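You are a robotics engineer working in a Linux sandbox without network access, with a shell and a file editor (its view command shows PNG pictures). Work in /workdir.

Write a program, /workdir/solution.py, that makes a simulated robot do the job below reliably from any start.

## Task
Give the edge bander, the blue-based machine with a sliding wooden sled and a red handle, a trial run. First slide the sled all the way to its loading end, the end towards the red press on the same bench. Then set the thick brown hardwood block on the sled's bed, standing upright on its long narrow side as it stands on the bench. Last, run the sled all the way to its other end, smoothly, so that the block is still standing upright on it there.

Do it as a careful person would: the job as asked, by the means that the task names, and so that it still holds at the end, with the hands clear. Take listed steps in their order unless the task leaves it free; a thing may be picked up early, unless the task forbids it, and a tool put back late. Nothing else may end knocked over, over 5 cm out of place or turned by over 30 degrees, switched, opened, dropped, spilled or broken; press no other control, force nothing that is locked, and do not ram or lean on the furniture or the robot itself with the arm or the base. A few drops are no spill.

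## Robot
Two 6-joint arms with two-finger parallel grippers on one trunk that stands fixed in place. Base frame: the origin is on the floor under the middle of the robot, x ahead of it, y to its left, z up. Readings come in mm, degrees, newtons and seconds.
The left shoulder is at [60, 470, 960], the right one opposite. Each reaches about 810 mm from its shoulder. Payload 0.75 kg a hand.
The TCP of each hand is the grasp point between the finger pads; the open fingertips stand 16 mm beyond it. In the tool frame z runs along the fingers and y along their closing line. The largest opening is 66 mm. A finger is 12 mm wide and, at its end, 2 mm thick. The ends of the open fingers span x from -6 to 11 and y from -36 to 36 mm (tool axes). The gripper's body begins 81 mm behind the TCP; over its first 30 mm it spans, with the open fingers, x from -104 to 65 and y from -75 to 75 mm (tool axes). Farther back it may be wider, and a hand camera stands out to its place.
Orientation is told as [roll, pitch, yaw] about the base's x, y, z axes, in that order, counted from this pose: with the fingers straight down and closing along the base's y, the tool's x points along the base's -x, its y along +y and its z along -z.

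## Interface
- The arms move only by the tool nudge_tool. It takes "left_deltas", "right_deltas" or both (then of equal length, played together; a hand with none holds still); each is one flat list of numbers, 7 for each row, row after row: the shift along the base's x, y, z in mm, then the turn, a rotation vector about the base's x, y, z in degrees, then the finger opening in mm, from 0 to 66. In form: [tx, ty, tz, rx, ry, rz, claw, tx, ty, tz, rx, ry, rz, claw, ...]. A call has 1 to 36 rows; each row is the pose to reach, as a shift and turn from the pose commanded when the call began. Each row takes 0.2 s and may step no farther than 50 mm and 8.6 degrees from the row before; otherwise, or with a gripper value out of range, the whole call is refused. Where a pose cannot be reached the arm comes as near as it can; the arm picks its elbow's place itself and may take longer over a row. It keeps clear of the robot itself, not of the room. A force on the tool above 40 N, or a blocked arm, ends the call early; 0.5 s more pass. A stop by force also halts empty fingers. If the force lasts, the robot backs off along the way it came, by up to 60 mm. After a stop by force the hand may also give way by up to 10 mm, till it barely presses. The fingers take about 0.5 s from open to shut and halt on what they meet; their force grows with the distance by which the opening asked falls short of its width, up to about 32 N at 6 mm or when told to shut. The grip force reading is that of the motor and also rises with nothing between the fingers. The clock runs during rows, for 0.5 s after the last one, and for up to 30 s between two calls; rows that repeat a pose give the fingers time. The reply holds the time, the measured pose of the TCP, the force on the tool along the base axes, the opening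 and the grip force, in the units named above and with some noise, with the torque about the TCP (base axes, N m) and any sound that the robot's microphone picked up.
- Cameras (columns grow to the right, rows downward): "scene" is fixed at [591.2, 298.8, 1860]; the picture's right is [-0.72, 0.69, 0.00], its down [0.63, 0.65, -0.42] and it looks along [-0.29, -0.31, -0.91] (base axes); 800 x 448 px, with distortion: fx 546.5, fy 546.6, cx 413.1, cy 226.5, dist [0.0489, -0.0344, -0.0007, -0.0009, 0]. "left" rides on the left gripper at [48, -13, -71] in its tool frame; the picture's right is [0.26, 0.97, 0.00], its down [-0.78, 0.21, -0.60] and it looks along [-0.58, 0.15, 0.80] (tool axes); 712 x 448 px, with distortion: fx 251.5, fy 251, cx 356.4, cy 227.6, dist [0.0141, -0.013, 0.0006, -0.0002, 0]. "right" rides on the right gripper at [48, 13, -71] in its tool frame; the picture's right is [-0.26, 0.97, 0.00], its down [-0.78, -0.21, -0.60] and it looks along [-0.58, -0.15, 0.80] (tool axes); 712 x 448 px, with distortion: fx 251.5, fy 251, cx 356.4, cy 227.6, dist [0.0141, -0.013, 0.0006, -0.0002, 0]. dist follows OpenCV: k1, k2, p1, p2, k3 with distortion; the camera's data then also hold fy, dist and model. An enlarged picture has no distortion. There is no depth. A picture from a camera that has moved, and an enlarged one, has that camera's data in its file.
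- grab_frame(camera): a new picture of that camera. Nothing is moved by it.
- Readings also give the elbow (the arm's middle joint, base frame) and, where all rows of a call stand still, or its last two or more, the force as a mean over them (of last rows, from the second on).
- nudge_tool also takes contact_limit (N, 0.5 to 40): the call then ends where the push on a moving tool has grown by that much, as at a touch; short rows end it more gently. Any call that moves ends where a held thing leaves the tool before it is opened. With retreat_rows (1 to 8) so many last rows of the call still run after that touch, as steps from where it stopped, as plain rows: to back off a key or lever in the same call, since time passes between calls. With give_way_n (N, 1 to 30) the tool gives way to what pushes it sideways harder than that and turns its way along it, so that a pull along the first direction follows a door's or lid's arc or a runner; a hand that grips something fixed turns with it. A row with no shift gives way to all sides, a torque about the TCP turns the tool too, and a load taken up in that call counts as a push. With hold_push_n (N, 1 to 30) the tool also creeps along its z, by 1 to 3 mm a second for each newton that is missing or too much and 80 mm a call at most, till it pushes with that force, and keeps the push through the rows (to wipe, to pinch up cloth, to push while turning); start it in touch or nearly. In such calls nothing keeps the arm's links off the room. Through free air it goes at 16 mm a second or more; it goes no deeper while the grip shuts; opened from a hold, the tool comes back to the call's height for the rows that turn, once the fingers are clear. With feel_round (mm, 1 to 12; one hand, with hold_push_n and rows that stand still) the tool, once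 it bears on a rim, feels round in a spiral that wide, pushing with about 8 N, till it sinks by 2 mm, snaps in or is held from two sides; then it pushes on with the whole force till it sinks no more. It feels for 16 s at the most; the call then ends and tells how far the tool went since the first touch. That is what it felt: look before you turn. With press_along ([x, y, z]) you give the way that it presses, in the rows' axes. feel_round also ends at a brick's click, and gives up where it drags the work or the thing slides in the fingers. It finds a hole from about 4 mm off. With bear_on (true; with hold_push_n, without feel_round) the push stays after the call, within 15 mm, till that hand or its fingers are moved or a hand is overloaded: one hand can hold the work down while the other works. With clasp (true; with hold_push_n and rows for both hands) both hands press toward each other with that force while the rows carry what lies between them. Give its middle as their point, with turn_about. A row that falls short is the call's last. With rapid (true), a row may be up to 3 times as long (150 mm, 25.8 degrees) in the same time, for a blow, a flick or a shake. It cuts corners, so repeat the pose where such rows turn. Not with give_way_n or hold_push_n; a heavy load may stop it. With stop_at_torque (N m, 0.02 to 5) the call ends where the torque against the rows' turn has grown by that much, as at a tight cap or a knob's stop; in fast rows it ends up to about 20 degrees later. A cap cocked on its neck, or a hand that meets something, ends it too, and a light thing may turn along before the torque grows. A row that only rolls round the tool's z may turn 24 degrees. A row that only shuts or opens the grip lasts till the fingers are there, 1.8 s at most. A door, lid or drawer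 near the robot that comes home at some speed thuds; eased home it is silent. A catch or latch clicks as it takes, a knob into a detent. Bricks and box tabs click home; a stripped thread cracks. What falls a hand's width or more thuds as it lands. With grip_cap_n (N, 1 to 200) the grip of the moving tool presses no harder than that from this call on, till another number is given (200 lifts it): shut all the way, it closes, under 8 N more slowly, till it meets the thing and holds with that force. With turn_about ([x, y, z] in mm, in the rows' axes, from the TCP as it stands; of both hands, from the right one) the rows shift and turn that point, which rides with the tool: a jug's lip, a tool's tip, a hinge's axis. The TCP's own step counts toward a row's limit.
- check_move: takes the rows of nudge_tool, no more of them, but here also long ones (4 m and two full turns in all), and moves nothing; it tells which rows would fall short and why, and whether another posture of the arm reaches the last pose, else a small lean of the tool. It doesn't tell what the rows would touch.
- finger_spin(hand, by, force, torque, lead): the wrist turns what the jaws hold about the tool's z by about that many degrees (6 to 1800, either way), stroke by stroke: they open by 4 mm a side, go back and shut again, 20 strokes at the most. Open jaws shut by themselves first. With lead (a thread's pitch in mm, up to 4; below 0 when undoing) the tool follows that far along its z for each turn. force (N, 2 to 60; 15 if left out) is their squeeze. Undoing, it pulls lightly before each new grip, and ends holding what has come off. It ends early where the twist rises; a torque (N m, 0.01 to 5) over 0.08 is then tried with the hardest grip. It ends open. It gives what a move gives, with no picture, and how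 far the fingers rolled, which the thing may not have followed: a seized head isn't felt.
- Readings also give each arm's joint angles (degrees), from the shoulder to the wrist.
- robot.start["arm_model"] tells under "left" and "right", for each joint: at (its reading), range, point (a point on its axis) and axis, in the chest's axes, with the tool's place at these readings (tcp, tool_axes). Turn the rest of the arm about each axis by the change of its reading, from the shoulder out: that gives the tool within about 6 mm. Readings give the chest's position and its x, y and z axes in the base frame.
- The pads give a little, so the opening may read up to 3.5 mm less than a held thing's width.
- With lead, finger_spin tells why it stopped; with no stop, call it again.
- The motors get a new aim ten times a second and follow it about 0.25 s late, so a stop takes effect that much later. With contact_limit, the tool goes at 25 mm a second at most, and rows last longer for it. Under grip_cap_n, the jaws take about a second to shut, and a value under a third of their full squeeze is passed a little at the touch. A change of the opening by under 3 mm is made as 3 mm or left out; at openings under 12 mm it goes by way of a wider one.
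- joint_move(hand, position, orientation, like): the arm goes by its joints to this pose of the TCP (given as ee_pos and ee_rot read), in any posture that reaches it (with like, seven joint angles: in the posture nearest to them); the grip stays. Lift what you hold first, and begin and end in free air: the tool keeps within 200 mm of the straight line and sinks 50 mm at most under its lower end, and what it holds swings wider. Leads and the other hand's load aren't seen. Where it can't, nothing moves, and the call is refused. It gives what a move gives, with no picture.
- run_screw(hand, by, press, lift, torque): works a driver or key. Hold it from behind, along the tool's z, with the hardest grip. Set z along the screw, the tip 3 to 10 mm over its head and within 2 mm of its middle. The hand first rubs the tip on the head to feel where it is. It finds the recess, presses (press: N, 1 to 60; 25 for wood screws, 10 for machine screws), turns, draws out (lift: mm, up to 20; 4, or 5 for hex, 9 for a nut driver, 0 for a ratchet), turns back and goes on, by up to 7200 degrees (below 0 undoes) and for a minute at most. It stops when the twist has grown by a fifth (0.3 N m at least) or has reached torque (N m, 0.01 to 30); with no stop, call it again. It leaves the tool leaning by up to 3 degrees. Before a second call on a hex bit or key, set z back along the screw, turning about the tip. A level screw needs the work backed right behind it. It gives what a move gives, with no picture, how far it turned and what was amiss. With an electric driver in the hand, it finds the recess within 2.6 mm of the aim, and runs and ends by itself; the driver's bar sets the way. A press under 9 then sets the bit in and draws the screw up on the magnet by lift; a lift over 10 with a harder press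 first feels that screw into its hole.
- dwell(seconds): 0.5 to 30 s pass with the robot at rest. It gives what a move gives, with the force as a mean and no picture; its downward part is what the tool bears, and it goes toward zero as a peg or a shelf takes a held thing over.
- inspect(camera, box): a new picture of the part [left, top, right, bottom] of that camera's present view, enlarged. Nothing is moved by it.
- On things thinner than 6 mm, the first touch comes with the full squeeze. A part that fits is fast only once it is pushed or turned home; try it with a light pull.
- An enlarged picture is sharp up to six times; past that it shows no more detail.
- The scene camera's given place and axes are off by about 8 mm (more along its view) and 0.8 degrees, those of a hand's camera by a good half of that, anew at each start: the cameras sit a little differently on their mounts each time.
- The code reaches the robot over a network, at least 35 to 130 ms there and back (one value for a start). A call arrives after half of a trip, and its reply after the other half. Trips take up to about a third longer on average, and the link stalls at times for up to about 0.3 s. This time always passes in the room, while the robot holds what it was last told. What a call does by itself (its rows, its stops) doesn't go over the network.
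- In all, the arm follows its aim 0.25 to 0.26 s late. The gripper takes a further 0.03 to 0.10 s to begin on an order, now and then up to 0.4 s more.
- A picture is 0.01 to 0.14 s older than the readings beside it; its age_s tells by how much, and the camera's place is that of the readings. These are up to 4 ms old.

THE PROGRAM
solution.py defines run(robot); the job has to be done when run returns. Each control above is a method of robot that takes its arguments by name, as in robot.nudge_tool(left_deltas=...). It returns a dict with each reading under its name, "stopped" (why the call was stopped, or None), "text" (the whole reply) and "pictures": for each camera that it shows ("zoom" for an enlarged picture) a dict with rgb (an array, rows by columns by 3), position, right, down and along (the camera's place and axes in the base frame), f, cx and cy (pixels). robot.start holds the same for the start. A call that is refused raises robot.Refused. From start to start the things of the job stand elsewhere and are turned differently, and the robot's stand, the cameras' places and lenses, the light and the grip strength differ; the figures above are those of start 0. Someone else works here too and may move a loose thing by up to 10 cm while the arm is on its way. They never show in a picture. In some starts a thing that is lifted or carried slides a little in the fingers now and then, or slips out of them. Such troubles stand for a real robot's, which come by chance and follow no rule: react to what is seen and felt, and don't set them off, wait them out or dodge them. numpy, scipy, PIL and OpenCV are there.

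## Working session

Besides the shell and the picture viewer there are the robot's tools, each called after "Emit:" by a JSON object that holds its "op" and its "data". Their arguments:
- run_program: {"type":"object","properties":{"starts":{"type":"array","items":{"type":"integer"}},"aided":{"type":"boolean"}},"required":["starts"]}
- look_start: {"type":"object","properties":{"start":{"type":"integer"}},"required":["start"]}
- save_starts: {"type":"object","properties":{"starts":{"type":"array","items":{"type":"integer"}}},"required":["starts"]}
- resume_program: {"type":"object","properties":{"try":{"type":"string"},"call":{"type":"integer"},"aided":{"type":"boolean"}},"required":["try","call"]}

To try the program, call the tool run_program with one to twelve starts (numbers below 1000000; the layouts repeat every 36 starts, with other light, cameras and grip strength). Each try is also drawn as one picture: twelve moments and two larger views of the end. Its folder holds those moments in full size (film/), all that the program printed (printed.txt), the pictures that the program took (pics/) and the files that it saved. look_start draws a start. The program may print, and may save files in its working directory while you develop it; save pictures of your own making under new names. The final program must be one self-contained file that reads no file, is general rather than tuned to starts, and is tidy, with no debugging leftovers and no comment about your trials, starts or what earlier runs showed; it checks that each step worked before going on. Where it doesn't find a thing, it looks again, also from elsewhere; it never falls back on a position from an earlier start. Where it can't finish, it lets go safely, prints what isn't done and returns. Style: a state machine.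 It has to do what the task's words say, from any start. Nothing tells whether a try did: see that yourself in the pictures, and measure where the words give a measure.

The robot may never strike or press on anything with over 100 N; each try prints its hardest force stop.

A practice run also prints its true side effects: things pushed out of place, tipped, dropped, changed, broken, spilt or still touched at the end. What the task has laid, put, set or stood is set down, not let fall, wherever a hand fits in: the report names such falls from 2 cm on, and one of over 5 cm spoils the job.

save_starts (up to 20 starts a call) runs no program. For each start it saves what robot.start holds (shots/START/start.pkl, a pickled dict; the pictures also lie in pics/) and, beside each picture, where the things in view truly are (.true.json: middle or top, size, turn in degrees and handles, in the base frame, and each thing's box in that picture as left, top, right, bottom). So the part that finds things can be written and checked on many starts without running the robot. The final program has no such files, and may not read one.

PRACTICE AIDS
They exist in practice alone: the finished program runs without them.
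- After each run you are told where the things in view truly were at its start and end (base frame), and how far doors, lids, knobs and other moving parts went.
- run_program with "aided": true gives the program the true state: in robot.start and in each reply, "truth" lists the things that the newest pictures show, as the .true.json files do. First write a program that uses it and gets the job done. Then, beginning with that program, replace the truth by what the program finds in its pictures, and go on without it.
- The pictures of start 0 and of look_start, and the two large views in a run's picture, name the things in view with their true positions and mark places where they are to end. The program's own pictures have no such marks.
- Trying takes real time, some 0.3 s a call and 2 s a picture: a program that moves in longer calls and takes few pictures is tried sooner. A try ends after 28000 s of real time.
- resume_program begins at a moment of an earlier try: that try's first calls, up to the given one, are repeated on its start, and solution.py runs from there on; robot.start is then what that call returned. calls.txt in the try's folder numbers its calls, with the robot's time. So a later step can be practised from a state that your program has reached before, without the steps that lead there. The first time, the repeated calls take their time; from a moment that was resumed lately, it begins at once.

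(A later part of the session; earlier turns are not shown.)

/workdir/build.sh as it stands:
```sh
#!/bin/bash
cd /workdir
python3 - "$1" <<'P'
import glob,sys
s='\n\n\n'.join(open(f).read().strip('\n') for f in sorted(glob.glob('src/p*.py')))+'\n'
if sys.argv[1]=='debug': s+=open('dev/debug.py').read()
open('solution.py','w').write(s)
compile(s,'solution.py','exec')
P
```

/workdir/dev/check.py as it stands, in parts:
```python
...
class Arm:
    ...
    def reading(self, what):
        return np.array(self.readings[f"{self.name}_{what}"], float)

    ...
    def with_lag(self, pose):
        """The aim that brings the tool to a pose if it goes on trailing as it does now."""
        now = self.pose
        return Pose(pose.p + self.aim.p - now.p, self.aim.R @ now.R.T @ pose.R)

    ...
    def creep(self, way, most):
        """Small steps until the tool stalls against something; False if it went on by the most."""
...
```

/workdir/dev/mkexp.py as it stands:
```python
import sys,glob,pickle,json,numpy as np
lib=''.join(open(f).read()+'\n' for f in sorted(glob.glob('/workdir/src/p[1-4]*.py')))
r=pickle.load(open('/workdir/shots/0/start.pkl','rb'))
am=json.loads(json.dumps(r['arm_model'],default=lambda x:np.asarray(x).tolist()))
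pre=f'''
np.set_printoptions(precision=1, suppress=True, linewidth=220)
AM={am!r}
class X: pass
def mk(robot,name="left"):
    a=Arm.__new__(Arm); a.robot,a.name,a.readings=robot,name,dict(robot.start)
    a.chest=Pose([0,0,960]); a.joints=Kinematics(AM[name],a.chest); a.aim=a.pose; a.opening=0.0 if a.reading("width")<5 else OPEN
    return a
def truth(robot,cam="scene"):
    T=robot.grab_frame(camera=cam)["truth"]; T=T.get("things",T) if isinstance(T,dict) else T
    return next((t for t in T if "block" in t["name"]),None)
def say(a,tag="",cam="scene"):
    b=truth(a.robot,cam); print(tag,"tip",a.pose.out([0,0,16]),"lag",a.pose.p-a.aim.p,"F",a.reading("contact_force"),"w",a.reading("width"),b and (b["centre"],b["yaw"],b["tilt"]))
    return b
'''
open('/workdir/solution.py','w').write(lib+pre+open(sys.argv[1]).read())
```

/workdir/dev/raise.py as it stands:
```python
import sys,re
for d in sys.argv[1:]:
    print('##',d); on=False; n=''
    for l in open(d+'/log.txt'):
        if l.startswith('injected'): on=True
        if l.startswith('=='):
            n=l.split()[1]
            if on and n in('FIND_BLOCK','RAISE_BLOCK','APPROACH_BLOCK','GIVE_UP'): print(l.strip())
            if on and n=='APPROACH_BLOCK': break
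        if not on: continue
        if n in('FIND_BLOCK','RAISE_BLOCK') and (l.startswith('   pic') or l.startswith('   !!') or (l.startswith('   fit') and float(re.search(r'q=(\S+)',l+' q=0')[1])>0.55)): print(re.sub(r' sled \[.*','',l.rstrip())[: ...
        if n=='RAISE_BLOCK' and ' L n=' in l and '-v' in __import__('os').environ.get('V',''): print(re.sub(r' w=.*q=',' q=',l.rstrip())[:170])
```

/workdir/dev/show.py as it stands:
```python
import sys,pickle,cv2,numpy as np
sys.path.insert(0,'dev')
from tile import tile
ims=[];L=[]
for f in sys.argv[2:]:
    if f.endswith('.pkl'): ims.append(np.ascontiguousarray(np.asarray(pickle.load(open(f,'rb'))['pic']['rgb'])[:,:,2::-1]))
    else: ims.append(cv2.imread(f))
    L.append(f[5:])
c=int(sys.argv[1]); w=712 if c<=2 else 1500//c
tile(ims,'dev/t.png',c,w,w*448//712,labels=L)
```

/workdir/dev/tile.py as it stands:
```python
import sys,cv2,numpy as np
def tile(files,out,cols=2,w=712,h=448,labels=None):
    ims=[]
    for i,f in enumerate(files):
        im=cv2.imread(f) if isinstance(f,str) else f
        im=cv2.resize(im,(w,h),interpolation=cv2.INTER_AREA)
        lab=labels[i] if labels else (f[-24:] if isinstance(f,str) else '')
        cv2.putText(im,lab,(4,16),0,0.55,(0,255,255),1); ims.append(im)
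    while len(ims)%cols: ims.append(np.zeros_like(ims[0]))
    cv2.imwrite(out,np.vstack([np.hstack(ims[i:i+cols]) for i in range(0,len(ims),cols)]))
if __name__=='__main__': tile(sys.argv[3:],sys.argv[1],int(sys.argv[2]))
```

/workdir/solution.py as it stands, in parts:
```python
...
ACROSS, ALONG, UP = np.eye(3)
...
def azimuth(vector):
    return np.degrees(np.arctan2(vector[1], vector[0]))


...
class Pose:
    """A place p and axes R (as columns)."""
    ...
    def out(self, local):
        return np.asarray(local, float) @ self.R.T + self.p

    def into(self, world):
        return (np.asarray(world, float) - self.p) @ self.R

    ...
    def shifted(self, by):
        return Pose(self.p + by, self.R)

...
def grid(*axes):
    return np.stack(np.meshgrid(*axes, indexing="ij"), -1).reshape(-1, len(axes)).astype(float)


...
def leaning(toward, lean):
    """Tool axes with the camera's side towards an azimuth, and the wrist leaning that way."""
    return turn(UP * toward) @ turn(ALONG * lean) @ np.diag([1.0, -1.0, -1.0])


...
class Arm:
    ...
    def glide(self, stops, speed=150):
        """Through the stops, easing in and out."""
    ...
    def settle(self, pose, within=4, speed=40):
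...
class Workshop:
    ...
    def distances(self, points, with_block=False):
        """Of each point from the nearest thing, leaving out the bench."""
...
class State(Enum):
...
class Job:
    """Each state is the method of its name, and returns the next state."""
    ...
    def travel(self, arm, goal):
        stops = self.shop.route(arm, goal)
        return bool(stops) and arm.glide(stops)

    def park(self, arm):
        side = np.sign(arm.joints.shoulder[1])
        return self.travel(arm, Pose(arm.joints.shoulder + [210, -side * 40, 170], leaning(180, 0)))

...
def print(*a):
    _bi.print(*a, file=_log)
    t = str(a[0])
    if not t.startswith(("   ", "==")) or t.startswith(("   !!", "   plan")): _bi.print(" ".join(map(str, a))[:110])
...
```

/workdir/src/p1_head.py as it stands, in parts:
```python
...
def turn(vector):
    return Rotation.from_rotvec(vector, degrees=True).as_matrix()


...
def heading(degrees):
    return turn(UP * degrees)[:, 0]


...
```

```bash
cd /workdir && python3 dev/raise.py runs/028* | cut -c1-150 | head -150
```

```text
## runs/028_start18
== FIND_BLOCK t=90.5
   pic 15scene TRUE block [427.0, 247.0, 892.0] yaw -98.0 tilt 0
   fit block [<genexpr>] q=0.95 sh=1.00 p=[427.9 251.2 890.4] yaw=82.4 tilt=0.0 d=[-0.1  4.6 -2.3] eye=[0. 0. 0.]
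   fit block [<genexpr>] q=0.95 sh=1.00 p=[427.9 251.2 890.3] yaw=82.4 tilt=0.0 d=[ 0.7  4.5 -2.3] eye=[0. 0. 0.]
## runs/028_start22
== FIND_BLOCK t=92.2
   pic 15scene TRUE block [409.0, 316.0, 892.0] yaw 105.0 tilt 0
   fit block [<genexpr>] q=0.96 sh=1.00 p=[405.4 320.4 892.4] yaw=105.0 tilt=0.0 d=[ 2.1  3.9 -1.6] eye=[0. 0. 0.]
   fit block [<genexpr>] q=0.96 sh=1.00 p=[405.4 320.4 892.4] yaw=105.0 tilt=0.0 d=[ 2.8  4.  -1.6] eye=[0. 0. 0.]
## runs/028_start6
== FIND_BLOCK t=86.3
   pic 14scene TRUE block [472.0, 280.0, 892.0] yaw 87.0 tilt 0
   fit block [<genexpr>] q=0.72 sh=1.00 p=[474.5 279.5 887.1] yaw=86.5 tilt=0.0 d=[ 0.4  0.2 -3.4] eye=[0. 0. 0.]
   fit block [<genexpr>] q=0.75 sh=1.00 p=[474.7 279.1 887.7] yaw=86.5 tilt=0.0 d=[-4.5  5.5 -2.8] eye=[0. 0. 0.]
   fit block [<genexpr>] q=0.72 sh=1.00 p=[474.4 280.2 886.1] yaw=86.3 tilt=0.0 d=[ -0.8 -11.4  -4.4] eye=[0. 0. 0.]
## runs/028_start9
== FIND_BLOCK t=96.3
   pic 15scene TRUE block [443.0, 207.0, 894.0] yaw 69.0 tilt 47
   fit block [<genexpr>] q=0.82 sh=1.00 p=[446.1 208.9 872.5] yaw=68.7 tilt=78.2 d=[1.2 0.3 2.3] eye=[0. 0. 0.]
   fit block [<genexpr>] q=0.82 sh=1.00 p=[446.1 208.9 872.5] yaw=68.7 tilt=78.2 d=[1.4 0.2 2.3] eye=[0. 0. 0.]
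   fit block [<genexpr>] q=0.82 sh=1.00 p=[446.  208.9 872.7] yaw=68.7 tilt=78.3 d=[7.4 0.4 2.5] eye=[0. 0. 0.]
== RAISE_BLOCK t=96.3
   pic 16left TRUE block [443.0, 207.0, 894.0] yaw 69.0 tilt 47
   fit block [see_block] q=0.75 sh=0.76 p=[435.7 214.6 893. ] yaw=65.7 tilt=80.2 d=[-10.4   5.6  20.5] eye=[ 2.6 -0.3  0. ]
== FIND_BLOCK t=157.3
   pic 19scene TRUE block [443.0, 209.0, 893.0] yaw 66.0 tilt 49
   fit block [<genexpr>] q=0.86 sh=1.00 p=[446.1 210.5 872.2] yaw=66.1 tilt=77.0 d=[ 1.2 -4.2  2. ] eye=[0. 0. 0.]
   fit block [<genexpr>] q=0.86 sh=1.00 p=[446.  210.4 872.2] yaw=66.1 tilt=77.1 d=[ 1.3 -4.4  2. ] eye=[0. 0. 0.]
   fit block [<genexpr>] q=0.86 sh=1.00 p=[446.  210.3 872.4] yaw=66.2 tilt=77.1 d=[ 7.3 -4.2  2.2] eye=[0. 0. 0.]
== RAISE_BLOCK t=157.3
   pic 20left TRUE block [443.0, 209.0, 893.0] yaw 66.0 tilt 49
   fit block [see_block] q=0.77 sh=0.72 p=[434.9 211.5 888.4] yaw=63.1 tilt=73.0 d=[-11.1   1.1  16.1] eye=[3.5 0.8 0. ]
== FIND_BLOCK t=212.9
   pic 23scene TRUE block [446.0, 209.0, 893.0] yaw 62.0 tilt 49
   fit block [<genexpr>] q=0.82 sh=1.00 p=[448.8 209.7 871.9] yaw=62.2 tilt=79.6 d=[-2.  -4.9  1.7] eye=[0. 0. 0.]
   fit block [<genexpr>] q=0.82 sh=1.00 p=[448.8 209.7 871.9] yaw=62.2 tilt=79.6 d=[-2.2 -4.9  1.6] eye=[0. 0. 0.]
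   fit block [<genexpr>] q=0.82 sh=1.00 p=[448.8 209.7 871.9] yaw=62.2 tilt=79.5 d=[-1.9 -5.1  1.6] eye=[0. 0. 0.]
== RAISE_BLOCK t=212.9
   pic 24left TRUE block [446.0, 209.0, 893.0] yaw 62.0 tilt 49
   fit block [see_block] q=0.78 sh=0.75 p=[440.2 218.7 892.8] yaw=59.0 tilt=80.3 d=[-8.6  9.  20.9] eye=[2.4 0.1 0. ]
== FIND_BLOCK t=273.0
   pic 27scene TRUE block [446.0, 209.0, 893.0] yaw 60.0 tilt 49
   fit block [<genexpr>] q=0.82 sh=1.00 p=[449.6 210.2 871.4] yaw=60.4 tilt=79.5 d=[-1.3 -4.4  1.1] eye=[0. 0. 0.]
   fit block [<genexpr>] q=0.82 sh=1.00 p=[449.5 210.2 871.5] yaw=60.4 tilt=79.7 d=[-1.2 -4.7  1.3] eye=[0. 0. 0.]
   fit block [<genexpr>] q=0.82 sh=1.00 p=[449.5 210.1 871.6] yaw=60.4 tilt=79.5 d=[ 4.8 -4.4  1.3] eye=[0. 0. 0.]
== RAISE_BLOCK t=273.0
   pic 28left TRUE block [446.0, 209.0, 893.0] yaw 60.0 tilt 49
   fit block [see_block] q=0.79 sh=0.75 p=[441.  219.3 893.2] yaw=57.1 tilt=80.1 d=[-8.5  9.  21.8] eye=[ 2.6  0.3 -0. ]
== FIND_BLOCK t=338.1
   pic 31scene TRUE block [447.0, 209.0, 893.0] yaw 60.0 tilt 49
   fit block [<genexpr>] q=0.81 sh=1.00 p=[449.9 210.6 871.4] yaw=60.4 tilt=80.5 d=[-1.  -4.   1.2] eye=[0. 0. 0.]
   fit block [<genexpr>] q=0.81 sh=1.00 p=[449.9 210.7 871.4] yaw=60.3 tilt=80.5 d=[-0.8 -4.2  1.2] eye=[0. 0. 0.]
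   fit block [<genexpr>] q=0.81 sh=1.00 p=[449.8 210.6 871.5] yaw=60.4 tilt=80.5 d=[ 5.2 -3.9  1.3] eye=[0. 0. 0.]
== RAISE_BLOCK t=338.1
   pic 32left TRUE block [447.0, 209.0, 893.0] yaw 60.0 tilt 49
   fit block [see_block] q=0.79 sh=0.76 p=[440.5 218.9 892.8] yaw=57.0 tilt=80.4 d=[-9.3  8.3 21.4] eye=[ 2.6  0.5 -0. ]
== FIND_BLOCK t=408.2
   pic 35scene TRUE block [447.0, 209.0, 893.0] yaw 60.0 tilt 49
   fit block [<genexpr>] q=0.82 sh=1.00 p=[449.9 210.3 871.5] yaw=60.2 tilt=80.2 d=[-1.  -4.3  1.3] eye=[0. 0. 0.]
   fit block [<genexpr>] q=0.82 sh=1.00 p=[449.9 210.3 871.5] yaw=60.2 tilt=80.1 d=[-0.8 -4.5  1.3] eye=[0. 0. 0.]
   fit block [<genexpr>] q=0.82 sh=1.00 p=[449.8 210.2 871.7] yaw=60.2 tilt=80.2 d=[ 5.2 -4.3  1.5] eye=[0. 0. 0.]
== RAISE_BLOCK t=408.2
   pic 36left TRUE block [447.0, 209.0, 893.0] yaw 60.0 tilt 49
   fit block [see_block] q=0.80 sh=0.75 p=[441.1 219.4 892.9] yaw=56.9 tilt=80.1 d=[-8.8  9.1 21.3] eye=[2.6 0.5 0. ]
== FIND_BLOCK t=475.5
   pic 39scene TRUE block [447.0, 209.0, 893.0] yaw 60.0 tilt 49
   fit block [<genexpr>] q=0.82 sh=1.00 p=[450.2 210.2 871.3] yaw=60.0 tilt=80.3 d=[-0.6 -4.4  1.1] eye=[0. 0. 0.]
   fit block [<genexpr>] q=0.82 sh=1.00 p=[450.3 210.2 871.3] yaw=60.0 tilt=80.3 d=[-0.4 -4.6  1.1] eye=[0. 0. 0.]
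   fit block [<genexpr>] q=0.82 sh=1.00 p=[450.1 209.9 871.6] yaw=60.0 tilt=80.3 d=[ 5.4 -4.6  1.4] eye=[0. 0. 0.]
== RAISE_BLOCK t=475.5
   pic 40left TRUE block [447.0, 209.0, 893.0] yaw 60.0 tilt 49
   fit block [see_block] q=0.81 sh=0.72 p=[443.1 209.4 882.8] yaw=56.7 tilt=83.0 d=[-7.2 -0.8 11.5] eye=[ 2.1 -1.4  0. ]
== FIND_BLOCK t=535.9
   pic 43scene TRUE block [448.0, 209.0, 893.0] yaw 56.0 tilt 50
   fit block [<genexpr>] q=0.78 sh=1.00 p=[450.8 209.8 871.7] yaw=56.6 tilt=81.5 d=[-0.1  1.2  1.5] eye=[0. 0. 0.]
   fit block [<genexpr>] q=0.78 sh=1.00 p=[450.8 209.8 871.7] yaw=56.6 tilt=81.5 d=[0.1 1.  1.5] eye=[0. 0. 0.]
   fit block [<genexpr>] q=0.78 sh=1.00 p=[450.8 209.9 871.6] yaw=56.7 tilt=81.4 d=[ 6.1 -4.6  1.4] eye=[0. 0. 0.]
== RAISE_BLOCK t=535.9
   pic 44left TRUE block [448.0, 209.0, 893.0] yaw 56.0 tilt 50
   fit block [see_block] q=0.82 sh=0.72 p=[441.2 215.9 888.4] yaw=53.5 tilt=75.0 d=[-9.6  6.  16.7] eye=[4.  1.6 0. ]
== FIND_BLOCK t=604.9
   pic 47scene TRUE block [448.0, 209.0, 893.0] yaw 56.0 tilt 50
   fit block [<genexpr>] q=0.58 sh=0.53 p=[805.1 232.6 895.2] yaw=-0.1 tilt=0.0 d=[18.4 29.1  2.5] eye=[0. 0. 0.]
   fit block [<genexpr>] q=0.78 sh=1.00 p=[451.1 209.7 872.1] yaw=56.5 tilt=81.3 d=[0.3 1.1 1.8] eye=[0. 0. 0.]
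   fit block [<genexpr>] q=0.78 sh=1.00 p=[451.1 209.7 872.1] yaw=56.5 tilt=81.3 d=[0.4 0.9 1.8] eye=[0. 0. 0.]
   fit block [<genexpr>] q=0.78 sh=1.00 p=[451.1 209.8 872. ] yaw=56.6 tilt=81.3 d=[ 6.5 -4.7  1.8] eye=[0. 0. 0.]
== RAISE_BLOCK t=604.9
   pic 48left TRUE block [448.0, 209.0, 893.0] yaw 56.0 tilt 50
   fit block [see_block] q=0.81 sh=0.75 p=[442.6 218.9 892.4] yaw=53.3 tilt=80.3 d=[-8.6  9.1 20.4] eye=[ 2.9  0.6 -0. ]
== FIND_BLOCK t=677.0
   pic 51scene TRUE block [448.0, 209.0, 893.0] yaw 56.0 tilt 50
   fit block [<genexpr>] q=0.79 sh=1.00 p=[451.3 209.6 871.9] yaw=56.5 tilt=81.5 d=[0.4 1.  1.7] eye=[0. 0. 0.]
   fit block [<genexpr>] q=0.79 sh=1.00 p=[451.3 209.6 871.9] yaw=56.5 tilt=81.5 d=[0.5 0.8 1.7] eye=[0. 0. 0.]
   fit block [<genexpr>] q=0.79 sh=1.00 p=[451.3 209.7 871.8] yaw=56.7 tilt=81.5 d=[12.7 -4.8  1.6] eye=[0. 0. 0.]
== RAISE_BLOCK t=677.0
   pic 52left TRUE block [448.0, 209.0, 893.0] yaw 56.0 tilt 50
   fit block [see_block] q=0.81 sh=0.72 p=[439.9 213.2 886.6] yaw=53.4 tilt=72.2 d=[-11.4   3.6  14.6] eye=[ 4.7  2.  -0. ]
== FIND_BLOCK t=737.1
   pic 55scene TRUE block [450.0, 209.0, 892.0] yaw 50.0 tilt 51
   fit block [<genexpr>] q=0.81 sh=1.00 p=[453.  209.6 871.2] yaw=50.4 tilt=83.0 d=[-3.7  0.7  0.9] eye=[0. 0. 0.]
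   fit block [<genexpr>] q=0.81 sh=1.00 p=[453.  209.5 871.2] yaw=50.5 tilt=83.0 d=[-3.9  0.9  0.9] eye=[0. 0. 0.]
   fit block [<genexpr>] q=0.81 sh=1.00 p=[452.7 209.2 871.5] yaw=50.5 tilt=83.1 d=[14.  -5.3  1.3] eye=[0. 0. 0.]
== RAISE_BLOCK t=737.1
   pic 56left TRUE block [450.0, 209.0, 892.0] yaw 50.0 tilt 51
   fit block [see_block] q=0.81 sh=0.75 p=[444.8 219.1 892.4] yaw=47.2 tilt=80.7 d=[-8.2  9.5 21.3] eye=[ 3.5  0.8 -0. ]
== GIVE_UP t=801.7
```

```bash
cd /workdir && cat > dev/topple.py <<'E'


# test injection: instead of the first approach, push the block over
_app = Job.approach_block
def _app2(s):
    if getattr(s, "toppled", False):
        if not STOP_AFTER: return _app(s)
        print("standing again"); s.park(s.left); return State.DONE
    s.toppled = True; a = s.left; b = s.shop.block
    m = s.shop.machine; u = b.R[:, 1]
    def room(sg):
        pts = (b.shifted(u * sg * 62)).out(grid([-80, 0, 80], [-42, 42], [-30]))
        return min(s.shop.distances(pts).min(), m.into(pts)[:, 0].min() + 97 + 25, 40)
    sg = max((1, -1), key=room); w = u * sg
    R = leaning(azimuth(-u * np.sign(u[0] - 0.5 * u[1])), 0)
    g = Pose(b.p - w * 45 + UP * 44, R)
    s.travel(a, g.shifted(UP * 70)); a.glide([g], 60); a.settle(g, 3); a.glide([a.aim.shifted(w * 68)], 60); a.glide([a.aim.shifted(UP * 70)], 80)
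    print("injected topple, room %.0f" % room(sg))
    return State.CHECK_BED
Job.approach_block = _app2
STOP_AFTER = True
MOST_VISITS = 5
E
./build.sh debug && cat dev/topple.py >> solution.py; python3 dev/show.py 2 runs/028_start9/f15scene_block.jpg runs/028_start9/f16left_block.jpg
```

```text
(no output)
```

View /workdir/dev/t.png

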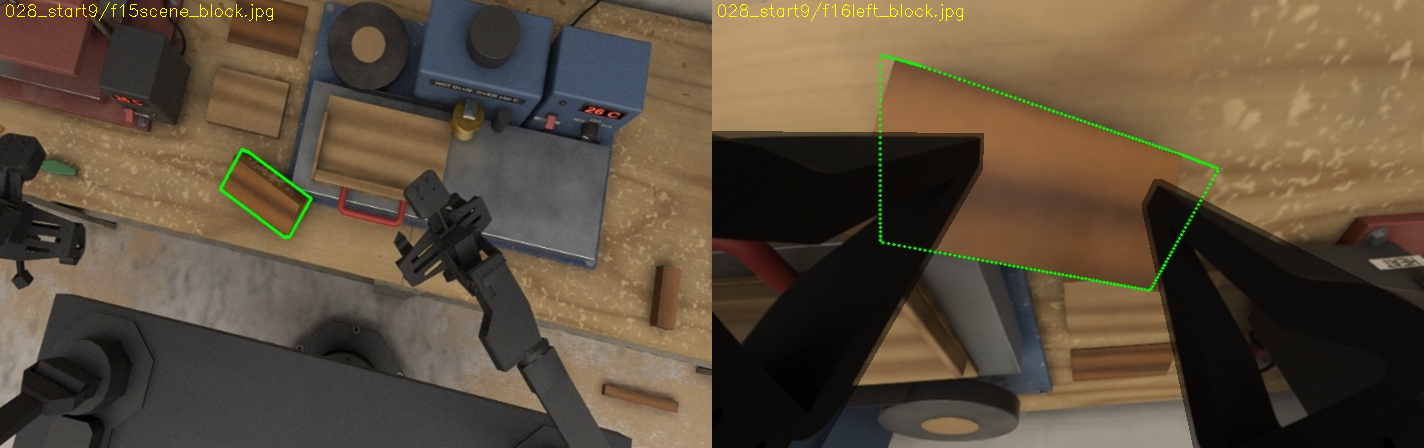

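Emit:
{"op": "run_program", "data": {"starts": [6,18,22,28], "aided": true}}

```text
start 6: the program ran to its end; ended at 277 s after 86 calls; force stops 1, the hardest at 40 N; side effects: vice block tipped; bander sled was not taken as far as it goes; picture: runs/029_start6/film.png
truly, at the start (base frame, mm): bander sled middle [546.0, -127.0, 909.0], slid to 120.0 (shut 0.0, open 280.0); hardwood block middle [458.0, 280.0, 892.0], turned 92.0 degrees; bander sled bed top [574.0, -133.0, 910.0], turned -90.0 degrees; teak moulding piece middle [434.0, -620.0, 864.0], turned -90.0 degrees
truly, at the end (base frame, mm): bander sled middle [546.0, -7.0, 909.0], slid to 0.0 (shut 0.0, open 280.0); hardwood block middle [394.0, 288.0, 870.0], turned 88.0 degrees; bander sled bed top [574.0, -13.0, 910.0], turned -90.0 degrees; press heater switch middle [522.0, 505.0, 915.0], turned to -24.0 degrees (shut -24.0, open 24.0); teak moulding piece middle [434.0, -620.0, 864.0], turned -90.0 degrees; glue brush middle [404.0, 720.0, 858.0], turned -90.0 degrees; glue heat dial middle [672.0, -395.0, 950.0], turned to -0.0 degrees (shut 0.0, open 120.0)
truly, parts that move: bander sled slides from 0 (shut) to 280 (open) mm: 120 at the start, -0 to 120.6 on the way, 0 at the end; glue heat dial turns from 0 (shut) to 120 (open) degrees: -0 at the start, -0 to -0 on the way, -0 at the end; bander heater switch turns from -24 (shut) to 24 (open) degrees: -24 at the start, -24 to -24 on the way, -24 at the end; glue roller turns from 0 (shut) to 360 (open) degrees: -0 at the start, -0 to -0 on the way, -0 at the end; glue roller arm slides from 0 (shut) to 30 (open) mm: -0 at the start, -0 to -0 on the way, -0 at the end; press heater switch turns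 from -24 (shut) to 24 (open) degrees: -24 at the start, -24 to -24 on the way, -24 at the end; press wheel turns from 0 (shut) to 1080 (open) degrees: 0 at the start, 0 to 0 on the way, 0 at the end; press platen slides from 0 (shut) to 60 (open) mm: 0 at the start, 0 to 0 on the way, 0 at the end
   !! t=30 stopped in row 4 (right hand): the force on the tool passed its limit at 40 N (the readings are fro
injected topple, room 24
Not done: the block does not stand on the sled's bed; the sled has not been run to its other end with the bloc

start 18: the program ran to its end; ended at 283 s after 87 calls; force stops 0; side effects: vice block tipped; bander sled was not taken as far as it goes; picture: runs/029_start18/film.png
truly, at the start (base frame, mm): bander sled middle [496.0, -177.0, 909.0], slid to 120.0 (shut 0.0, open 280.0); hardwood block middle [436.0, 246.0, 892.0], turned -96.0 degrees; bander sled bed top [524.0, -183.0, 910.0], turned -90.0 degrees; glue roller middle [600.0, -212.0, 936.0], turned to -0.0 degrees (shut 0.0, open 360.0); glue roller arm middle [622.0, -212.0, 967.0], slid to -0.0 (shut 0.0, open 30.0); bander heater switch middle [622.0, -368.0, 955.0], turned to -24.0 degrees (shut -24.0, open 24.0); glue heat dial middle [622.0, -445.0, 950.0], turned to -0.0 degrees (shut 0.0, open 120.0)
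truly, at the end (base frame, mm): bander sled middle [496.0, -57.0, 909.0], slid to 0.0 (shut 0.0, open 280.0); hardwood block middle [370.0, 260.0, 870.0], turned -97.0 degrees; bander sled bed top [524.0, -63.0, 910.0], turned -90.0 degrees; press heater switch middle [472.0, 455.0, 915.0], turned to -24.0 degrees (shut -24.0, open 24.0); teak moulding piece middle [384.0, -670.0, 864.0], turned -90.0 degrees; glue brush middle [354.0, 670.0, 858.0], turned -90.0 degrees; glue heat dial middle [622.0, -445.0, 950.0], turned to -0.0 degrees (shut 0.0, open 120.0); bander heater switch middle [622.0, -368.0, 955.0], turned to -24.0 degrees (shut -24.0, open 24.0); press wheel middle [620.0, 670.0, 1115.0], turned to 0.0 degrees (shut 0.0, open 1080.0); press platen middle [604.0, 670.0, 970.0], slid to 0.0 (shut 0.0, open 60.0); glue roller middle [600.0, -212.0, 936.0], turned to -0.0 degrees (shut 0.0, open 360.0); glue roller arm middle [622.0, -212.0, 967.0], slid to -0.0 (shut 0.0, open 30.0)
truly, parts that move: bander sled slides from 0 (shut) to 280 (open) mm: 120 at the start, -0 to 120 on the way, 0 at the end; glue roller turns from 0 (shut) to 360 (open) degrees: -0 at the start, -0 to -0 on the way, -0 at the end; glue roller arm slides from 0 (shut) to 30 (open) mm: -0 at the start, -0 to -0 on the way, -0 at the end; bander heater switch turns from -24 (shut) to 24 (open) degrees: -24 at the start, -24 to -24 on the way, -24 at the end; glue heat dial turns from 0 (shut) to 120 (open) degrees: -0 at the start, -0 to -0 on the way, -0 at the end; press heater switch turns from -24 (shut) to 24 (open) degrees: -24 at the start, -24 to -24 on the way, -24 at the end; press wheel turns from 0 (shut) to 1080 (open) degrees: 0 at the start, 0 to 0 on the way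, 0 at the end; press platen slides from 0 (shut) to 60 (open) mm: 0 at the start, 0 to 0 on the way, 0 at the end
injected topple, room 39
Not done: the block does not stand on the sled's bed; the sled has not been run to its other end with the bloc

start 22: the program ran to its end; ended at 148 s after 47 calls; force stops 0; side effects: bander sled was not taken as far as it goes; picture: runs/029_start22/film.png
truly, at the start (base frame, mm): bander sled middle [496.0, -127.0, 909.0], slid to 120.0 (shut 0.0, open 280.0); hardwood block middle [396.0, 312.0, 892.0], turned 109.0 degrees; bander sled bed top [524.0, -133.0, 910.0], turned -90.0 degrees; teak moulding piece middle [384.0, -620.0, 864.0], turned -90.0 degrees; glue roller middle [600.0, -162.0, 936.0], turned to -0.0 degrees (shut 0.0, open 360.0); glue roller arm middle [622.0, -162.0, 967.0], slid to -0.0 (shut 0.0, open 30.0)
truly, at the end (base frame, mm): bander sled middle [496.0, -7.0, 909.0], slid to 0.0 (shut 0.0, open 280.0); hardwood block middle [408.0, 316.0, 892.0], turned 112.0 degrees; bander sled bed top [524.0, -13.0, 910.0], turned -90.0 degrees; glue roller middle [600.0, -162.0, 936.0], turned to -0.0 degrees (shut 0.0, open 360.0); glue roller arm middle [622.0, -162.0, 967.0], slid to -0.0 (shut 0.0, open 30.0); press heater switch middle [472.0, 505.0, 915.0], turned to -24.0 degrees (shut -24.0, open 24.0); bander heater switch middle [622.0, -318.0, 955.0], turned to -24.0 degrees (shut -24.0, open 24.0); glue heat dial middle [622.0, -395.0, 950.0], turned to -0.0 degrees (shut 0.0, open 120.0); glue brush middle [354.0, 720.0, 858.0], turned -90.0 degrees; plywood core middle [603.0, 330.0, 859.0], turned -90.0 degrees
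truly, parts that move: bander sled slides from 0 (shut) to 280 (open) mm: 120 at the start, 0 to 120.3 on the way, 0 at the end; glue roller turns from 0 (shut) to 360 (open) degrees: -0 at the start, -0 to -0 on the way, -0 at the end; glue roller arm slides from 0 (shut) to 30 (open) mm: -0 at the start, -0 to -0 on the way, -0 at the end; glue heat dial turns from 0 (shut) to 120 (open) degrees: -0 at the start, -0 to -0 on the way, -0 at the end; bander heater switch turns from -24 (shut) to 24 (open) degrees: -24 at the start, -24 to -24 on the way, -24 at the end; press heater switch turns from -24 (shut) to 24 (open) degrees: -24 at the start, -24 to -24 on the way, -24 at the end; press platen slides from 0 (shut) to 60 (open) mm: 0 at the start, 0 to 0 on the way, 0 at the end; press wheel turns from 0 (shut) to 1080 (open) degrees: 0 at the start, 0 to 0 on the way, 0 at the end
injected topple, room 25
standing again
Not done: the block does not stand on the sled's bed; the sled has not been run to its other end with the bloc

start 28: the program ran to its end; ended at 90 s after 34 calls; force stops 1, the hardest at 40 N; side effects: bander sled was not taken as far as it goes; picture: runs/029_start28/film.png
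truly, at the start (base frame, mm): bander sled middle [496.0, -76.0, 909.0], slid to 120.0 (shut 0.0, open 280.0); hardwood block middle [423.0, 299.0, 892.0], turned 151.0 degrees; bander sled bed top [524.0, -83.0, 910.0], turned -90.0 degrees; glue roller middle [600.0, -112.0, 936.0], turned to -0.0 degrees (shut 0.0, open 360.0); glue roller arm middle [622.0, -112.0, 967.0], slid to -0.0 (shut 0.0, open 30.0); bander heater switch middle [622.0, -268.0, 955.0], turned to -24.0 degrees (shut -24.0, open 24.0); glue heat dial middle [622.0, -345.0, 950.0], turned to -0.0 degrees (shut 0.0, open 120.0)
truly, at the end (base frame, mm): bander sled middle [496.0, 44.0, 909.0], slid to 0.0 (shut 0.0, open 280.0); hardwood block middle [440.0, 337.0, 892.0], turned 161.0 degrees; bander sled bed top [524.0, 37.0, 910.0], turned -90.0 degrees; glue roller middle [600.0, -112.0, 936.0], turned to -0.0 degrees (shut 0.0, open 360.0); glue roller arm middle [622.0, -112.0, 967.0], slid to -0.0 (shut 0.0, open 30.0); press heater switch middle [472.0, 555.0, 915.0], turned to -24.0 degrees (shut -24.0, open 24.0); bander heater switch middle [622.0, -268.0, 955.0], turned to -24.0 degrees (shut -24.0, open 24.0)
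truly, parts that move: bander sled slides from 0 (shut) to 280 (open) mm: 120 at the start, -0 to 120.2 on the way, 0 at the end; glue roller turns from 0 (shut) to 360 (open) degrees: -0 at the start, -0 to -0 on the way, -0 at the end; glue roller arm slides from 0 (shut) to 30 (open) mm: -0 at the start, -0 to -0 on the way, -0 at the end; bander heater switch turns from -24 (shut) to 24 (open) degrees: -24 at the start, -24 to -24 on the way, -24 at the end; glue heat dial turns from 0 (shut) to 120 (open) degrees: -0 at the start, -0 to -0 on the way, -0 at the end; press heater switch turns from -24 (shut) to 24 (open) degrees: -24 at the start, -24 to -24 on the way, -24 at the end
   !! t=29 stopped in row 3 (right hand): the force on the tool passed its limit at 40 N (the readings are fro
injected topple, room 40
standing again
Not done: the block does not stand on the sled's bed; the sled has not been run to its other end with the bloc
```

```bash
cd /workdir && V=-v python3 dev/raise.py runs/029_start22 runs/029_start28 | cut -c1-170 | uniq | head -40;  V=-v python3 dev/raise.py runs/029_start6 | cut -c1-170 | head -42; V=-v python3 dev/raise.py runs/029_start18 | cut -c1-170 | head -24
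```

```text
## runs/029_start22
== FIND_BLOCK t=77.7
   pic 12scene TRUE block [453.0, 333.0, 870.0] yaw 112.0 tilt 90
   fit block [<genexpr>] q=0.99 sh=1.00 p=[449.  337.9 868. ] yaw=110.3 tilt=87.5 d=[-1.6  3.  -3.3] eye=[0. 0. 0.]
   fit block [<genexpr>] q=0.99 sh=1.00 p=[449.  337.9 868.1] yaw=110.3 tilt=87.5 d=[-1.6  3.4 -3.3] eye=[0. 0. 0.]
   fit block [<genexpr>] q=0.99 sh=1.00 p=[449.  337.9 868.1] yaw=110.3 tilt=87.5 d=[-1.9  3.2 -3.3] eye=[0. 0. 0.]
== RAISE_BLOCK t=77.7
   t=100.8 L n=13 p=[408.9 327.3 960.7] lag=[-4.1  4.6  4.4] r=[-0.4  0.2  0.2] F=[-11.7   6.   -1. ] q=[ 22   6 102   0  72  42]
   pic 13left TRUE block [453.0, 333.0, 870.0] yaw 112.0 tilt 90
   fit block [see_block] q=0.99 sh=0.79 p=[455.3 326.1 869.9] yaw=109.6 tilt=89.2 d=[  6.2 -11.8   1.8] eye=[-0.4 -0.3  0. ]
   t=103.4 L n=8 p=[424.1 313.6 920.6] lag=[-3.9  4.1  4.7] r=[-0.7  0.1  0.4] F=[-10.3   4.3   1. ] q=[ 23  12 101   0  67  43]
   t=105.4 L n=7 p=[426.5 311.6 908.7] lag=[-1.3  1.6  8. ] r=[-0.7 -0.7  0. ] F=[ 0.7 -0.3  6.5] q=[ 24  13 102   0  64  43]
   t=106.8 L n=4 p=[426.8 311.8 906.9] lag=[-1.   1.8  9.2] r=[-0.8 -0.7  0. ] F=[ 1.9  0.  10.5] q=[ 24  14 102   0  64  43]
   t=108.2 L n=4 p=[427.1 311.5 906.7] lag=[-0.7  1.5 12. ] r=[-0.9 -1.   0. ] F=[ 5.1 -1.1 18.1] q=[ 24  14 102   0  64  43]
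   t=109.6 L n=4 p=[427.2 311.4 906.6] lag=[-0.6  1.4 14.9] r=[-1.  -1.1  0. ] F=[ 1.7 -0.2 19.8] q=[ 24  14 102   0  63  43]
   t=116.9 L n=33 p=[405.1 301.9 906.6] lag=[ 6.3  2.2 17.6] r=[-0.8 -2.3 -1. ] F=[ 8.7 -4.2 20.9] q=[ 34   5 118 -20  47  65]
   t=124.1 L n=33 p=[375.3 292.5 880.5] lag=[-0.4  1.   7.5] r=[-0.9 -0.5 -0.4] F=[1.9 0.1 4.3] q=[ 46   5 130 -54  42 106]
   t=127.7 L n=15 p=[314.7 280.  958.3] lag=[-1.8  4.2 -3.3] r=[ 0.9  0.4 -0.4] F=[  3.2  -0.4 -10.2] q=[ 58  -9 128 -41  61  97]
== FIND_BLOCK t=130.7
   pic 16scene TRUE block [408.0, 316.0, 892.0] yaw 112.0 tilt 0
   fit block [<genexpr>] q=0.98 sh=1.00 p=[403.9 321.3 892. ] yaw=111.5 tilt=0.0 d=[ 0.8  4.8 -1.9] eye=[0. 0. 0.]
   fit block [<genexpr>] q=0.98 sh=1.00 p=[403.9 321.3 892. ] yaw=111.5 tilt=0.0 d=[ 1.3  5.  -1.9] eye=[0. 0. 0.]
## runs/029_start28
== FIND_BLOCK t=74.2
   pic 12scene TRUE block [440.0, 337.0, 892.0] yaw 161.0 tilt 0
   fit block [<genexpr>] q=1.00 sh=1.00 p=[441.3 333.7 887.2] yaw=160.8 tilt=0.0 d=[ 3.6 -0.2 -5.9] eye=[0. 0. 0.]
   fit block [<genexpr>] q=1.00 sh=1.00 p=[441.3 333.7 887.2] yaw=160.8 tilt=0.0 d=[ 3.5 -0.4 -5.9] eye=[0. 0. 0.]
   fit block [<genexpr>] q=0.67 sh=0.48 p=[ 410.5 -578.4  893.6] yaw=-0.1 tilt=0.0 d=[36.8 -0.3  0.5] eye=[0. 0. 0.]
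## runs/029_start6
== FIND_BLOCK t=73.2
   pic 12scene TRUE block [395.0, 280.0, 870.0] yaw 89.0 tilt 90
   fit block [<genexpr>] q=0.81 sh=1.00 p=[397.7 280.  865. ] yaw=89.3 tilt=94.3 d=[ 0.7  5.1 -2.6] eye=[0. 0. 0.]
   fit block [<genexpr>] q=0.82 sh=1.00 p=[397.6 280.3 864.4] yaw=89.3 tilt=94.3 d=[ 1.3  0.1 -3.1] eye=[0. 0. 0.]
   fit block [<genexpr>] q=0.81 sh=1.00 p=[397.7 280.  864.9] yaw=89.3 tilt=94.4 d=[ 1.7  4.9 -2.6] eye=[0. 0. 0.]
== RAISE_BLOCK t=73.2
   t=96.7 L n=13 p=[352.  283.8 949.8] lag=[-3.9  3.7 -1.5] r=[ 0.1  1.  -0.1] F=[-10.2   8.4  -0.8] q=[ 32   2 109   0  70  31]
   pic 13left TRUE block [395.0, 280.0, 870.0] yaw 89.0 tilt 90
   fit block [see_block] q=1.00 sh=0.76 p=[394.2 279.5 867. ] yaw=90.9 tilt=91.8 d=[-3.3 -0.8  2.5] eye=[-0.9  1.1  0. ]
   t=100.0 L n=12 p=[435.6 277.  916.6] lag=[-4.4  0.9 -1.5] r=[ 0.   1.  -0.6] F=[-14.    6.4   0.3] q=[28 16 96 -1 67 29]
   t=101.6 L n=5 p=[437.1 279.9 916.8] lag=[-3.4  1.  -1.3] r=[ 0.   0.8 -0.7] F=[-5.8  2.5  2. ] q=[27 17 96 -2 67 29]
   t=103.5 L n=7 p=[438.  279.4 906.9] lag=[-1.4  0.7  3.9] r=[-0.4  0.1 -0.9] F=[-5.4  1.7  7.3] q=[27 17 97 -2 64 29]
   t=104.9 L n=4 p=[438.1 279.4 906.7] lag=[-1.3  0.7  6.7] r=[-0.4  0.1 -0.8] F=[-1.   0.4 14.2] q=[27 17 97 -2 64 29]
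   t=106.3 L n=4 p=[438.7 279.3 906.5] lag=[-0.7  0.6  9.5] r=[-0.5 -0.1 -0.9] F=[ 4.3 -2.2 19.6] q=[27 17 97 -1 64 29]
   t=107.6 L n=4 p=[439.5 278.7 906.4] lag=[ 0.1 -0.  12.4] r=[-0.7 -0.4 -1. ] F=[ 2.4 -0.5 22.7] q=[27 17 97 -1 64 28]
   t=115.0 L n=34 p=[487.1 281.1 872.3] lag=[-2.8  1.6 -2.8] r=[ 0.   0.6 -0.7] F=[-21.3   7.4  -0.2] q=[22 40 68  6 89 21]
   t=118.6 L n=15 p=[516.1 282.2 969. ] lag=[-1.4  1.2 -2.9] r=[-0.   0.6 -0.8] F=[-30.1  10.2  -7.1] q=[ 20  44  41   6 111  22]
== FIND_BLOCK t=122.2
   pic 16scene TRUE block [396.0, 282.0, 870.0] yaw 89.0 tilt 90
   fit block [<genexpr>] q=0.94 sh=1.00 p=[397.4 282.8 864.7] yaw=89.0 tilt=96.4 d=[ 0.4  1.9 -2.9] eye=[0. 0. 0.]
   fit block [<genexpr>] q=0.93 sh=1.00 p=[397.4 282.7 864.7] yaw=89.0 tilt=96.4 d=[ 1.1  2.6 -2.8] eye=[0. 0. 0.]
   fit block [<genexpr>] q=0.93 sh=1.00 p=[397.4 282.8 864.6] yaw=89.0 tilt=96.4 d=[ 1.4  1.7 -2.9] eye=[0. 0. 0.]
== RAISE_BLOCK t=122.2
   t=145.2 L n=13 p=[353.1 288.3 949. ] lag=[-1.8  5.3 -1.1] r=[ 0.2  1.1 -0.3] F=[-11.4   8.2  -0.1] q=[ 32   2 110   0  70  30]
   pic 17left TRUE block [396.0, 282.0, 870.0] yaw 89.0 tilt 90
   fit block [see_block] q=1.00 sh=0.76 p=[394.1 282.2 866.5] yaw=90.7 tilt=92.1 d=[-3.3 -0.5  1.8] eye=[-0.7  1.6  0. ]
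   t=148.6 L n=12 p=[434.1 279.3 914.4] lag=[-3.5  2.2 -2.6] r=[ 0.   0.9 -0.6] F=[-9.1  5.3  2.7] q=[28 16 97 -1 66 29]
   t=150.2 L n=5 p=[435.3 281.6 916.1] lag=[-4.1  1.4 -2.4] r=[-0.1  0.8 -0.7] F=[-13.4   5.9  -3.2] q=[27 16 97 -1 66 28]
   t=152.1 L n=7 p=[438.3 281.1 906.8] lag=[-1.6  0.1  3.5] r=[-0.5  0.3 -0.5] F=[ 0.7 -1.1  9.5] q=[27 17 98 -1 64 28]
   t=153.5 L n=4 p=[438.8 280.8 906.5] lag=[-1.1 -0.2  6.2] r=[-0.5  0.1 -0.9] F=[ 6.5 -3.5 18.4] q=[27 17 98 -1 64 28]
   t=154.8 L n=4 p=[439.1 280.9 906.5] lag=[-0.8 -0.1  9.2] r=[-0.6 -0.  -1. ] F=[ 4.3 -2.9 20.3] q=[27 17 98 -1 64 28]
   t=156.2 L n=4 p=[439.9 280.4 906.2] lag=[ 0.  -0.6 11.9] r=[-0.9 -0.4 -1.2] F=[ 2.9 -2.8 24.5] q=[27 17 98 -1 63 28]
   t=163.6 L n=34 p=[487.2 283.6 872.5] lag=[-3.2  2.  -3. ] r=[ 0.   0.7 -0.4] F=[-20.5   6.4  -0.6] q=[21 39 69  6 88 21]
   t=166.9 L n=14 p=[515.4 284.3 967.6] lag=[-1.8  0.9 -3.6] r=[-0.1  0.7 -0.4] F=[-27.8   9.4  -6.2] q=[ 20  43  43   6 110  22]
== FIND_BLOCK t=170.5
   pic 20scene TRUE block [392.0, 285.0, 870.0] yaw 89.0 tilt 90
   fit block [<genexpr>] q=0.93 sh=1.00 p=[393.8 284.8 865. ] yaw=89.2 tilt=96.7 d=[-2.2  3.7 -2.5] eye=[0. 0. 0.]
   fit block [<genexpr>] q=0.97 sh=1.00 p=[393.6 284.8 865.2] yaw=89.2 tilt=97.7 d=[-1.8  4.4 -2.3] eye=[0. 0. 0.]
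   fit block [<genexpr>] q=0.99 sh=1.00 p=[393.5 284.8 865.3] yaw=89.1 tilt=98.3 d=[-2.9  4.5 -2.2] eye=[0. 0. 0.]
== RAISE_BLOCK t=170.5
   t=194.8 L n=13 p=[346.7 290.4 948.6] lag=[-3.5  5.4 -0.8] r=[ 0.2  1.  -0.3] F=[-11.2   7.2  -0.8] q=[ 32   1 111   0  69  30]
## runs/029_start18
== FIND_BLOCK t=79.0
   pic 12scene TRUE block [376.0, 254.0, 870.0] yaw -98.0 tilt 90
   fit block [<genexpr>] q=0.83 sh=1.00 p=[376.3 259.2 868.2] yaw=82.5 tilt=90.8 d=[ 1.8  0.2 -1.9] eye=[0. 0. 0.]
   fit block [<genexpr>] q=0.86 sh=1.00 p=[376.4 259.  868.6] yaw=82.5 tilt=90.8 d=[-3.4  0.5 -1.5] eye=[0. 0. 0.]
   fit block [<genexpr>] q=0.86 sh=1.00 p=[376.5 258.7 869.1] yaw=82.5 tilt=90.8 d=[-2.7  5.6 -0.9] eye=[0. 0. 0.]
== RAISE_BLOCK t=79.0
   t=101.7 L n=13 p=[330.7 270.1 964.9] lag=[-5.7  6.3  6.9] r=[-0.6  0.5  0.2] F=[-11.    9.   -2.7] q=[ 36  -1 110   1  71  28]
   pic 13left TRUE block [376.0, 254.0, 870.0] yaw -98.0 tilt 90
   fit block [see_block] q=0.96 sh=0.78 p=[374.3 249.7 867.3] yaw=85.6 tilt=91.8 d=[-2.1 -9.4 -1.2] eye=[ 1.4 -1.1 -0. ]
   t=105.3 L n=13 p=[416.9 244.1 916.1] lag=[-4.8  4.5  6. ] r=[-0.5  0.3 -0.3] F=[-13.3   8.6  -1.9] q=[32 17 95  2 68 26]
   t=107.3 L n=7 p=[418.3 244.  907.6] lag=[-2.5  2.6 11.5] r=[-1.2 -0.3 -0.2] F=[ 3.4 -2.5  6.3] q=[31 17 96  2 66 26]
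   t=108.7 L n=4 p=[418.7 243.9 906.8] lag=[-2.1  2.5 13.7] r=[-1.4 -0.4 -0.5] F=[ 4.8 -3.3 14.9] q=[31 18 96  2 65 26]
   t=110.2 L n=4 p=[419.8 243.2 906.6] lag=[-1.   1.8 16.5] r=[-1.6 -0.7 -0.7] F=[ 6.  -3.3 21.8] q=[31 18 96  2 65 25]
   t=111.6 L n=4 p=[420.3 242.9 906.6] lag=[-0.5  1.5 19.5] r=[-1.8 -0.9 -0.7] F=[ 2.8  0.4 23. ] q=[31 18 97  2 64 25]
   t=118.8 L n=33 p=[466.3 240.  873.2] lag=[-4.8  2.5  4.9] r=[-0.6 -0.1  0.3] F=[-21.2   9.3  -0.7] q=[26 40 68  9 89 20]
   t=122.4 L n=15 p=[494.6 240.8 976.4] lag=[-2.6  1.2  4.1] r=[-0.7 -0.1  0.1] F=[-30.8  12.4  -9. ] q=[ 24  44  41   9 112  22]
== FIND_BLOCK t=126.2
   pic 16scene TRUE block [375.0, 255.0, 870.0] yaw -97.0 tilt 90
   fit block [<genexpr>] q=0.84 sh=1.00 p=[375.9 260.8 868.1] yaw=82.9 tilt=90.7 d=[ 1.5  1.8 -1.9] eye=[0. 0. 0.]
   fit block [<genexpr>] q=0.84 sh=1.00 p=[375.9 260.9 868. ] yaw=82.9 tilt=90.7 d=[ 2.   1.3 -2. ] eye=[0. 0. 0.]
   fit block [<genexpr>] q=0.84 sh=1.00 p=[376.  260.7 868.4] yaw=82.9 tilt=90.6 d=[-3.3  1.6 -1.6] eye=[0. 0. 0.]
== RAISE_BLOCK t=126.2
   t=150.3 L n=13 p=[332.1 272.5 965.1] lag=[-3.8  7.2  7.5] r=[-0.8  0.3  0.1] F=[-9.7  9.  -2.7] q=[ 36  -2 110   1  71  28]
```

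```bash
cd /workdir && grep -n "" runs/029_start6/calls.txt | sed -n 26,36p; cat > dev/e6_lib.py <<'E'
def blk(a):
    return truth(a.robot) or truth(a.robot,"left")
def attempt(a,side,e=9.5,p0=4,p1=-6,lean=26,last=76,speed=15,trace=False,facing=None):
    b=blk(a); c=np.array(b["centre"]); u=heading(b["yaw"]-90); u*=np.sign(u[0])*side; ax=np.cross(UP,u)
    piv=c+u*42.5-UP*20
    R0=leaning(azimuth(-u*np.sign(u[0])),0)
    heel=np.array([9.5 if R0[:,0]@u<0 else -0.8,0,16])
    def pose(phi):
        R=turn(ax*lean*phi/last)@R0
        return Pose(piv+turn(ax*phi)@(-u*e+UP*40)-R@heel,R)
    g=pose(0).shifted(UP*15)
    a.glide([g.shifted(UP*50)],120); a.glide([a.with_lag(g)],60); a.settle(g,within=2.5); a.glide([a.with_lag(pose(0))],30)
    a.creep(-UP,15); lag=a.aim.p-pose(0).p; e0=-(a.pose.out(heel)-piv)@u; F0=a.reading("contact_force")
    stops=[pose(phi).shifted(lag-UP*(p0+(p1-p0)*phi/last)) for phi in np.linspace(0,last,8)]
    if trace:
        st=False; o=""
        for s in stops[1:]:
            a.glide([s],speed); m=blk(a); tip=a.pose.out(heel)-piv; cc=np.array(m["centre"])-piv; ph=abs(90-m["tilt"])
            T=turn(ax*ph); pv=cc-T@(-u*42.5+UP*20); loc=T.T@(tip-pv)
            o+=f" |t{ph} pv{pv@u:.0f} e{-loc@u:.0f} h{loc[2]:.0f} lz{a.pose.p[2]-a.aim.p[2]:.0f}"
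        print(o)
    else: st=not a.glide(stops,speed)
    m=blk(a); tip=a.pose.out(heel)-piv; F=a.reading("contact_force")
    a.glide([pose(last)*Pose(-UP*90)],50); n=blk(a)
    print(f"side {side} e={e}({e0:.0f}) lag {lag[2]:.0f} p={p0},{p1} lean={lean} last={last} v={speed} Fz0={F0[2]:.0f} {'STOP ' if st else ''}tip {tip@u:.0f},{tip[2]:.0f} |F|={np.linalg.norm(F):.0f} tilt {n['tilt']} {'OK' if n['centre'][2]>885 else 'no'} moved {(np.array(n['centre'])-c)@u:.0f} yaw {n['yaw']-b['yaw']:.0f} x {n['centre'][0]}")
def reset(a,side,X):
    b=blk(a); c=np.array(b["centre"]); u=heading(b["yaw"]-90); u*=np.sign(u[0]); R=leaning(azimuth(-u),0)
    if c[2]<880: return
    up=lambda:a.glide([a.aim.shifted(UP*(1000-a.aim.p[2]))],100)
    d=X+side*27-c[0]
    if abs(d)>12:
        w=u*np.sign(d); g=Pose(c-w*50-UP*12,R); up(); a.glide([g.shifted(UP*120),g],70); a.settle(g,3); a.glide([a.aim.shifted(w*(18+abs(d)))],30); a.glide([a.aim.shifted(-w*15)],60); up()
        b=blk(a); c=np.array(b["centre"])
        if c[2]<880: return
    w=-u*side; g=Pose(c-w*45+UP*46,R)
    up(); a.glide([g.shifted(UP*60),g],100); a.settle(g,3); a.glide([a.aim.shifted(w*68)],60); up()
    if blk(a)["centre"][2]>880: reset(a,side,X)
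def run(robot):
    a=mk(robot); a.opening=66; a.glide([a.aim.shifted(UP*40)],100)
    for side,args in TRIALS:
        reset(a,side,X0); attempt(a,side,**args)
E
cat dev/e6_lib.py > dev/e6.py; cat >> dev/e6.py <<'E'
X0=435
TRIALS=[(1,dict(trace=True)),(1,dict(trace=True,p0=4,p1=4)),(1,dict(trace=True,e=13,p0=4,p1=4)),(1,dict(p0=4,p1=4)),(1,dict(e=13,p0=4,p1=4)),(1,dict(e=13,p0=8,p1=8)),(1,dict(e=11,p0=4,p1=10))]
E
python3 dev/mkexp.py dev/e6.py; grep -n "t=6[5-9]\|t=7[0-3]" runs/029_start6/log.txt | cut -c1-100 | head
```

```text
26:26 65.1 s nudge_tool
27:27 67.7 s nudge_tool
28:28 70.0 s nudge_tool
29:29 73.2 s nudge_tool
30:30 73.2 s grab_frame
31:31 79.0 s grab_frame
32:32 84.4 s grab_frame
33:33 96.7 s nudge_tool
34:34 96.8 s grab_frame
35:35 100.0 s nudge_tool
36:36 101.6 s nudge_tool
58:   t=65.1 L n=10 p=[505.5 283.4 931.7] lag=[-0.3  2.7  0.9] r=[-0.3  0.4 -0.7] F=[2.1 0.1 6.5] w=
59:   t=67.7 L n=10 p=[437.4 281.7 916.2] lag=[ -0.5   2.7 -14.6] r=[ 0.7  2.3 -0.5] F=[18.7 -7.2 -0
60:   t=70.0 L n=9 p=[437.6 281.7 982.3] lag=[ -0.3   2.7 -18.5] r=[ 0.7  2.6 -0.6] F=[ 0.9 -0.9 -8.
62:== CHECK_BED t=70.0
63:   t=73.2 L n=13 p=[ 273.8  430.9 1127.5] lag=[ 3.8  0.8 -2.7] r=[-0.2  1.3 -0.3] F=[10.7 -3.4  4
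74:== FIND_BLOCK t=73.2
82:== RAISE_BLOCK t=73.2
```

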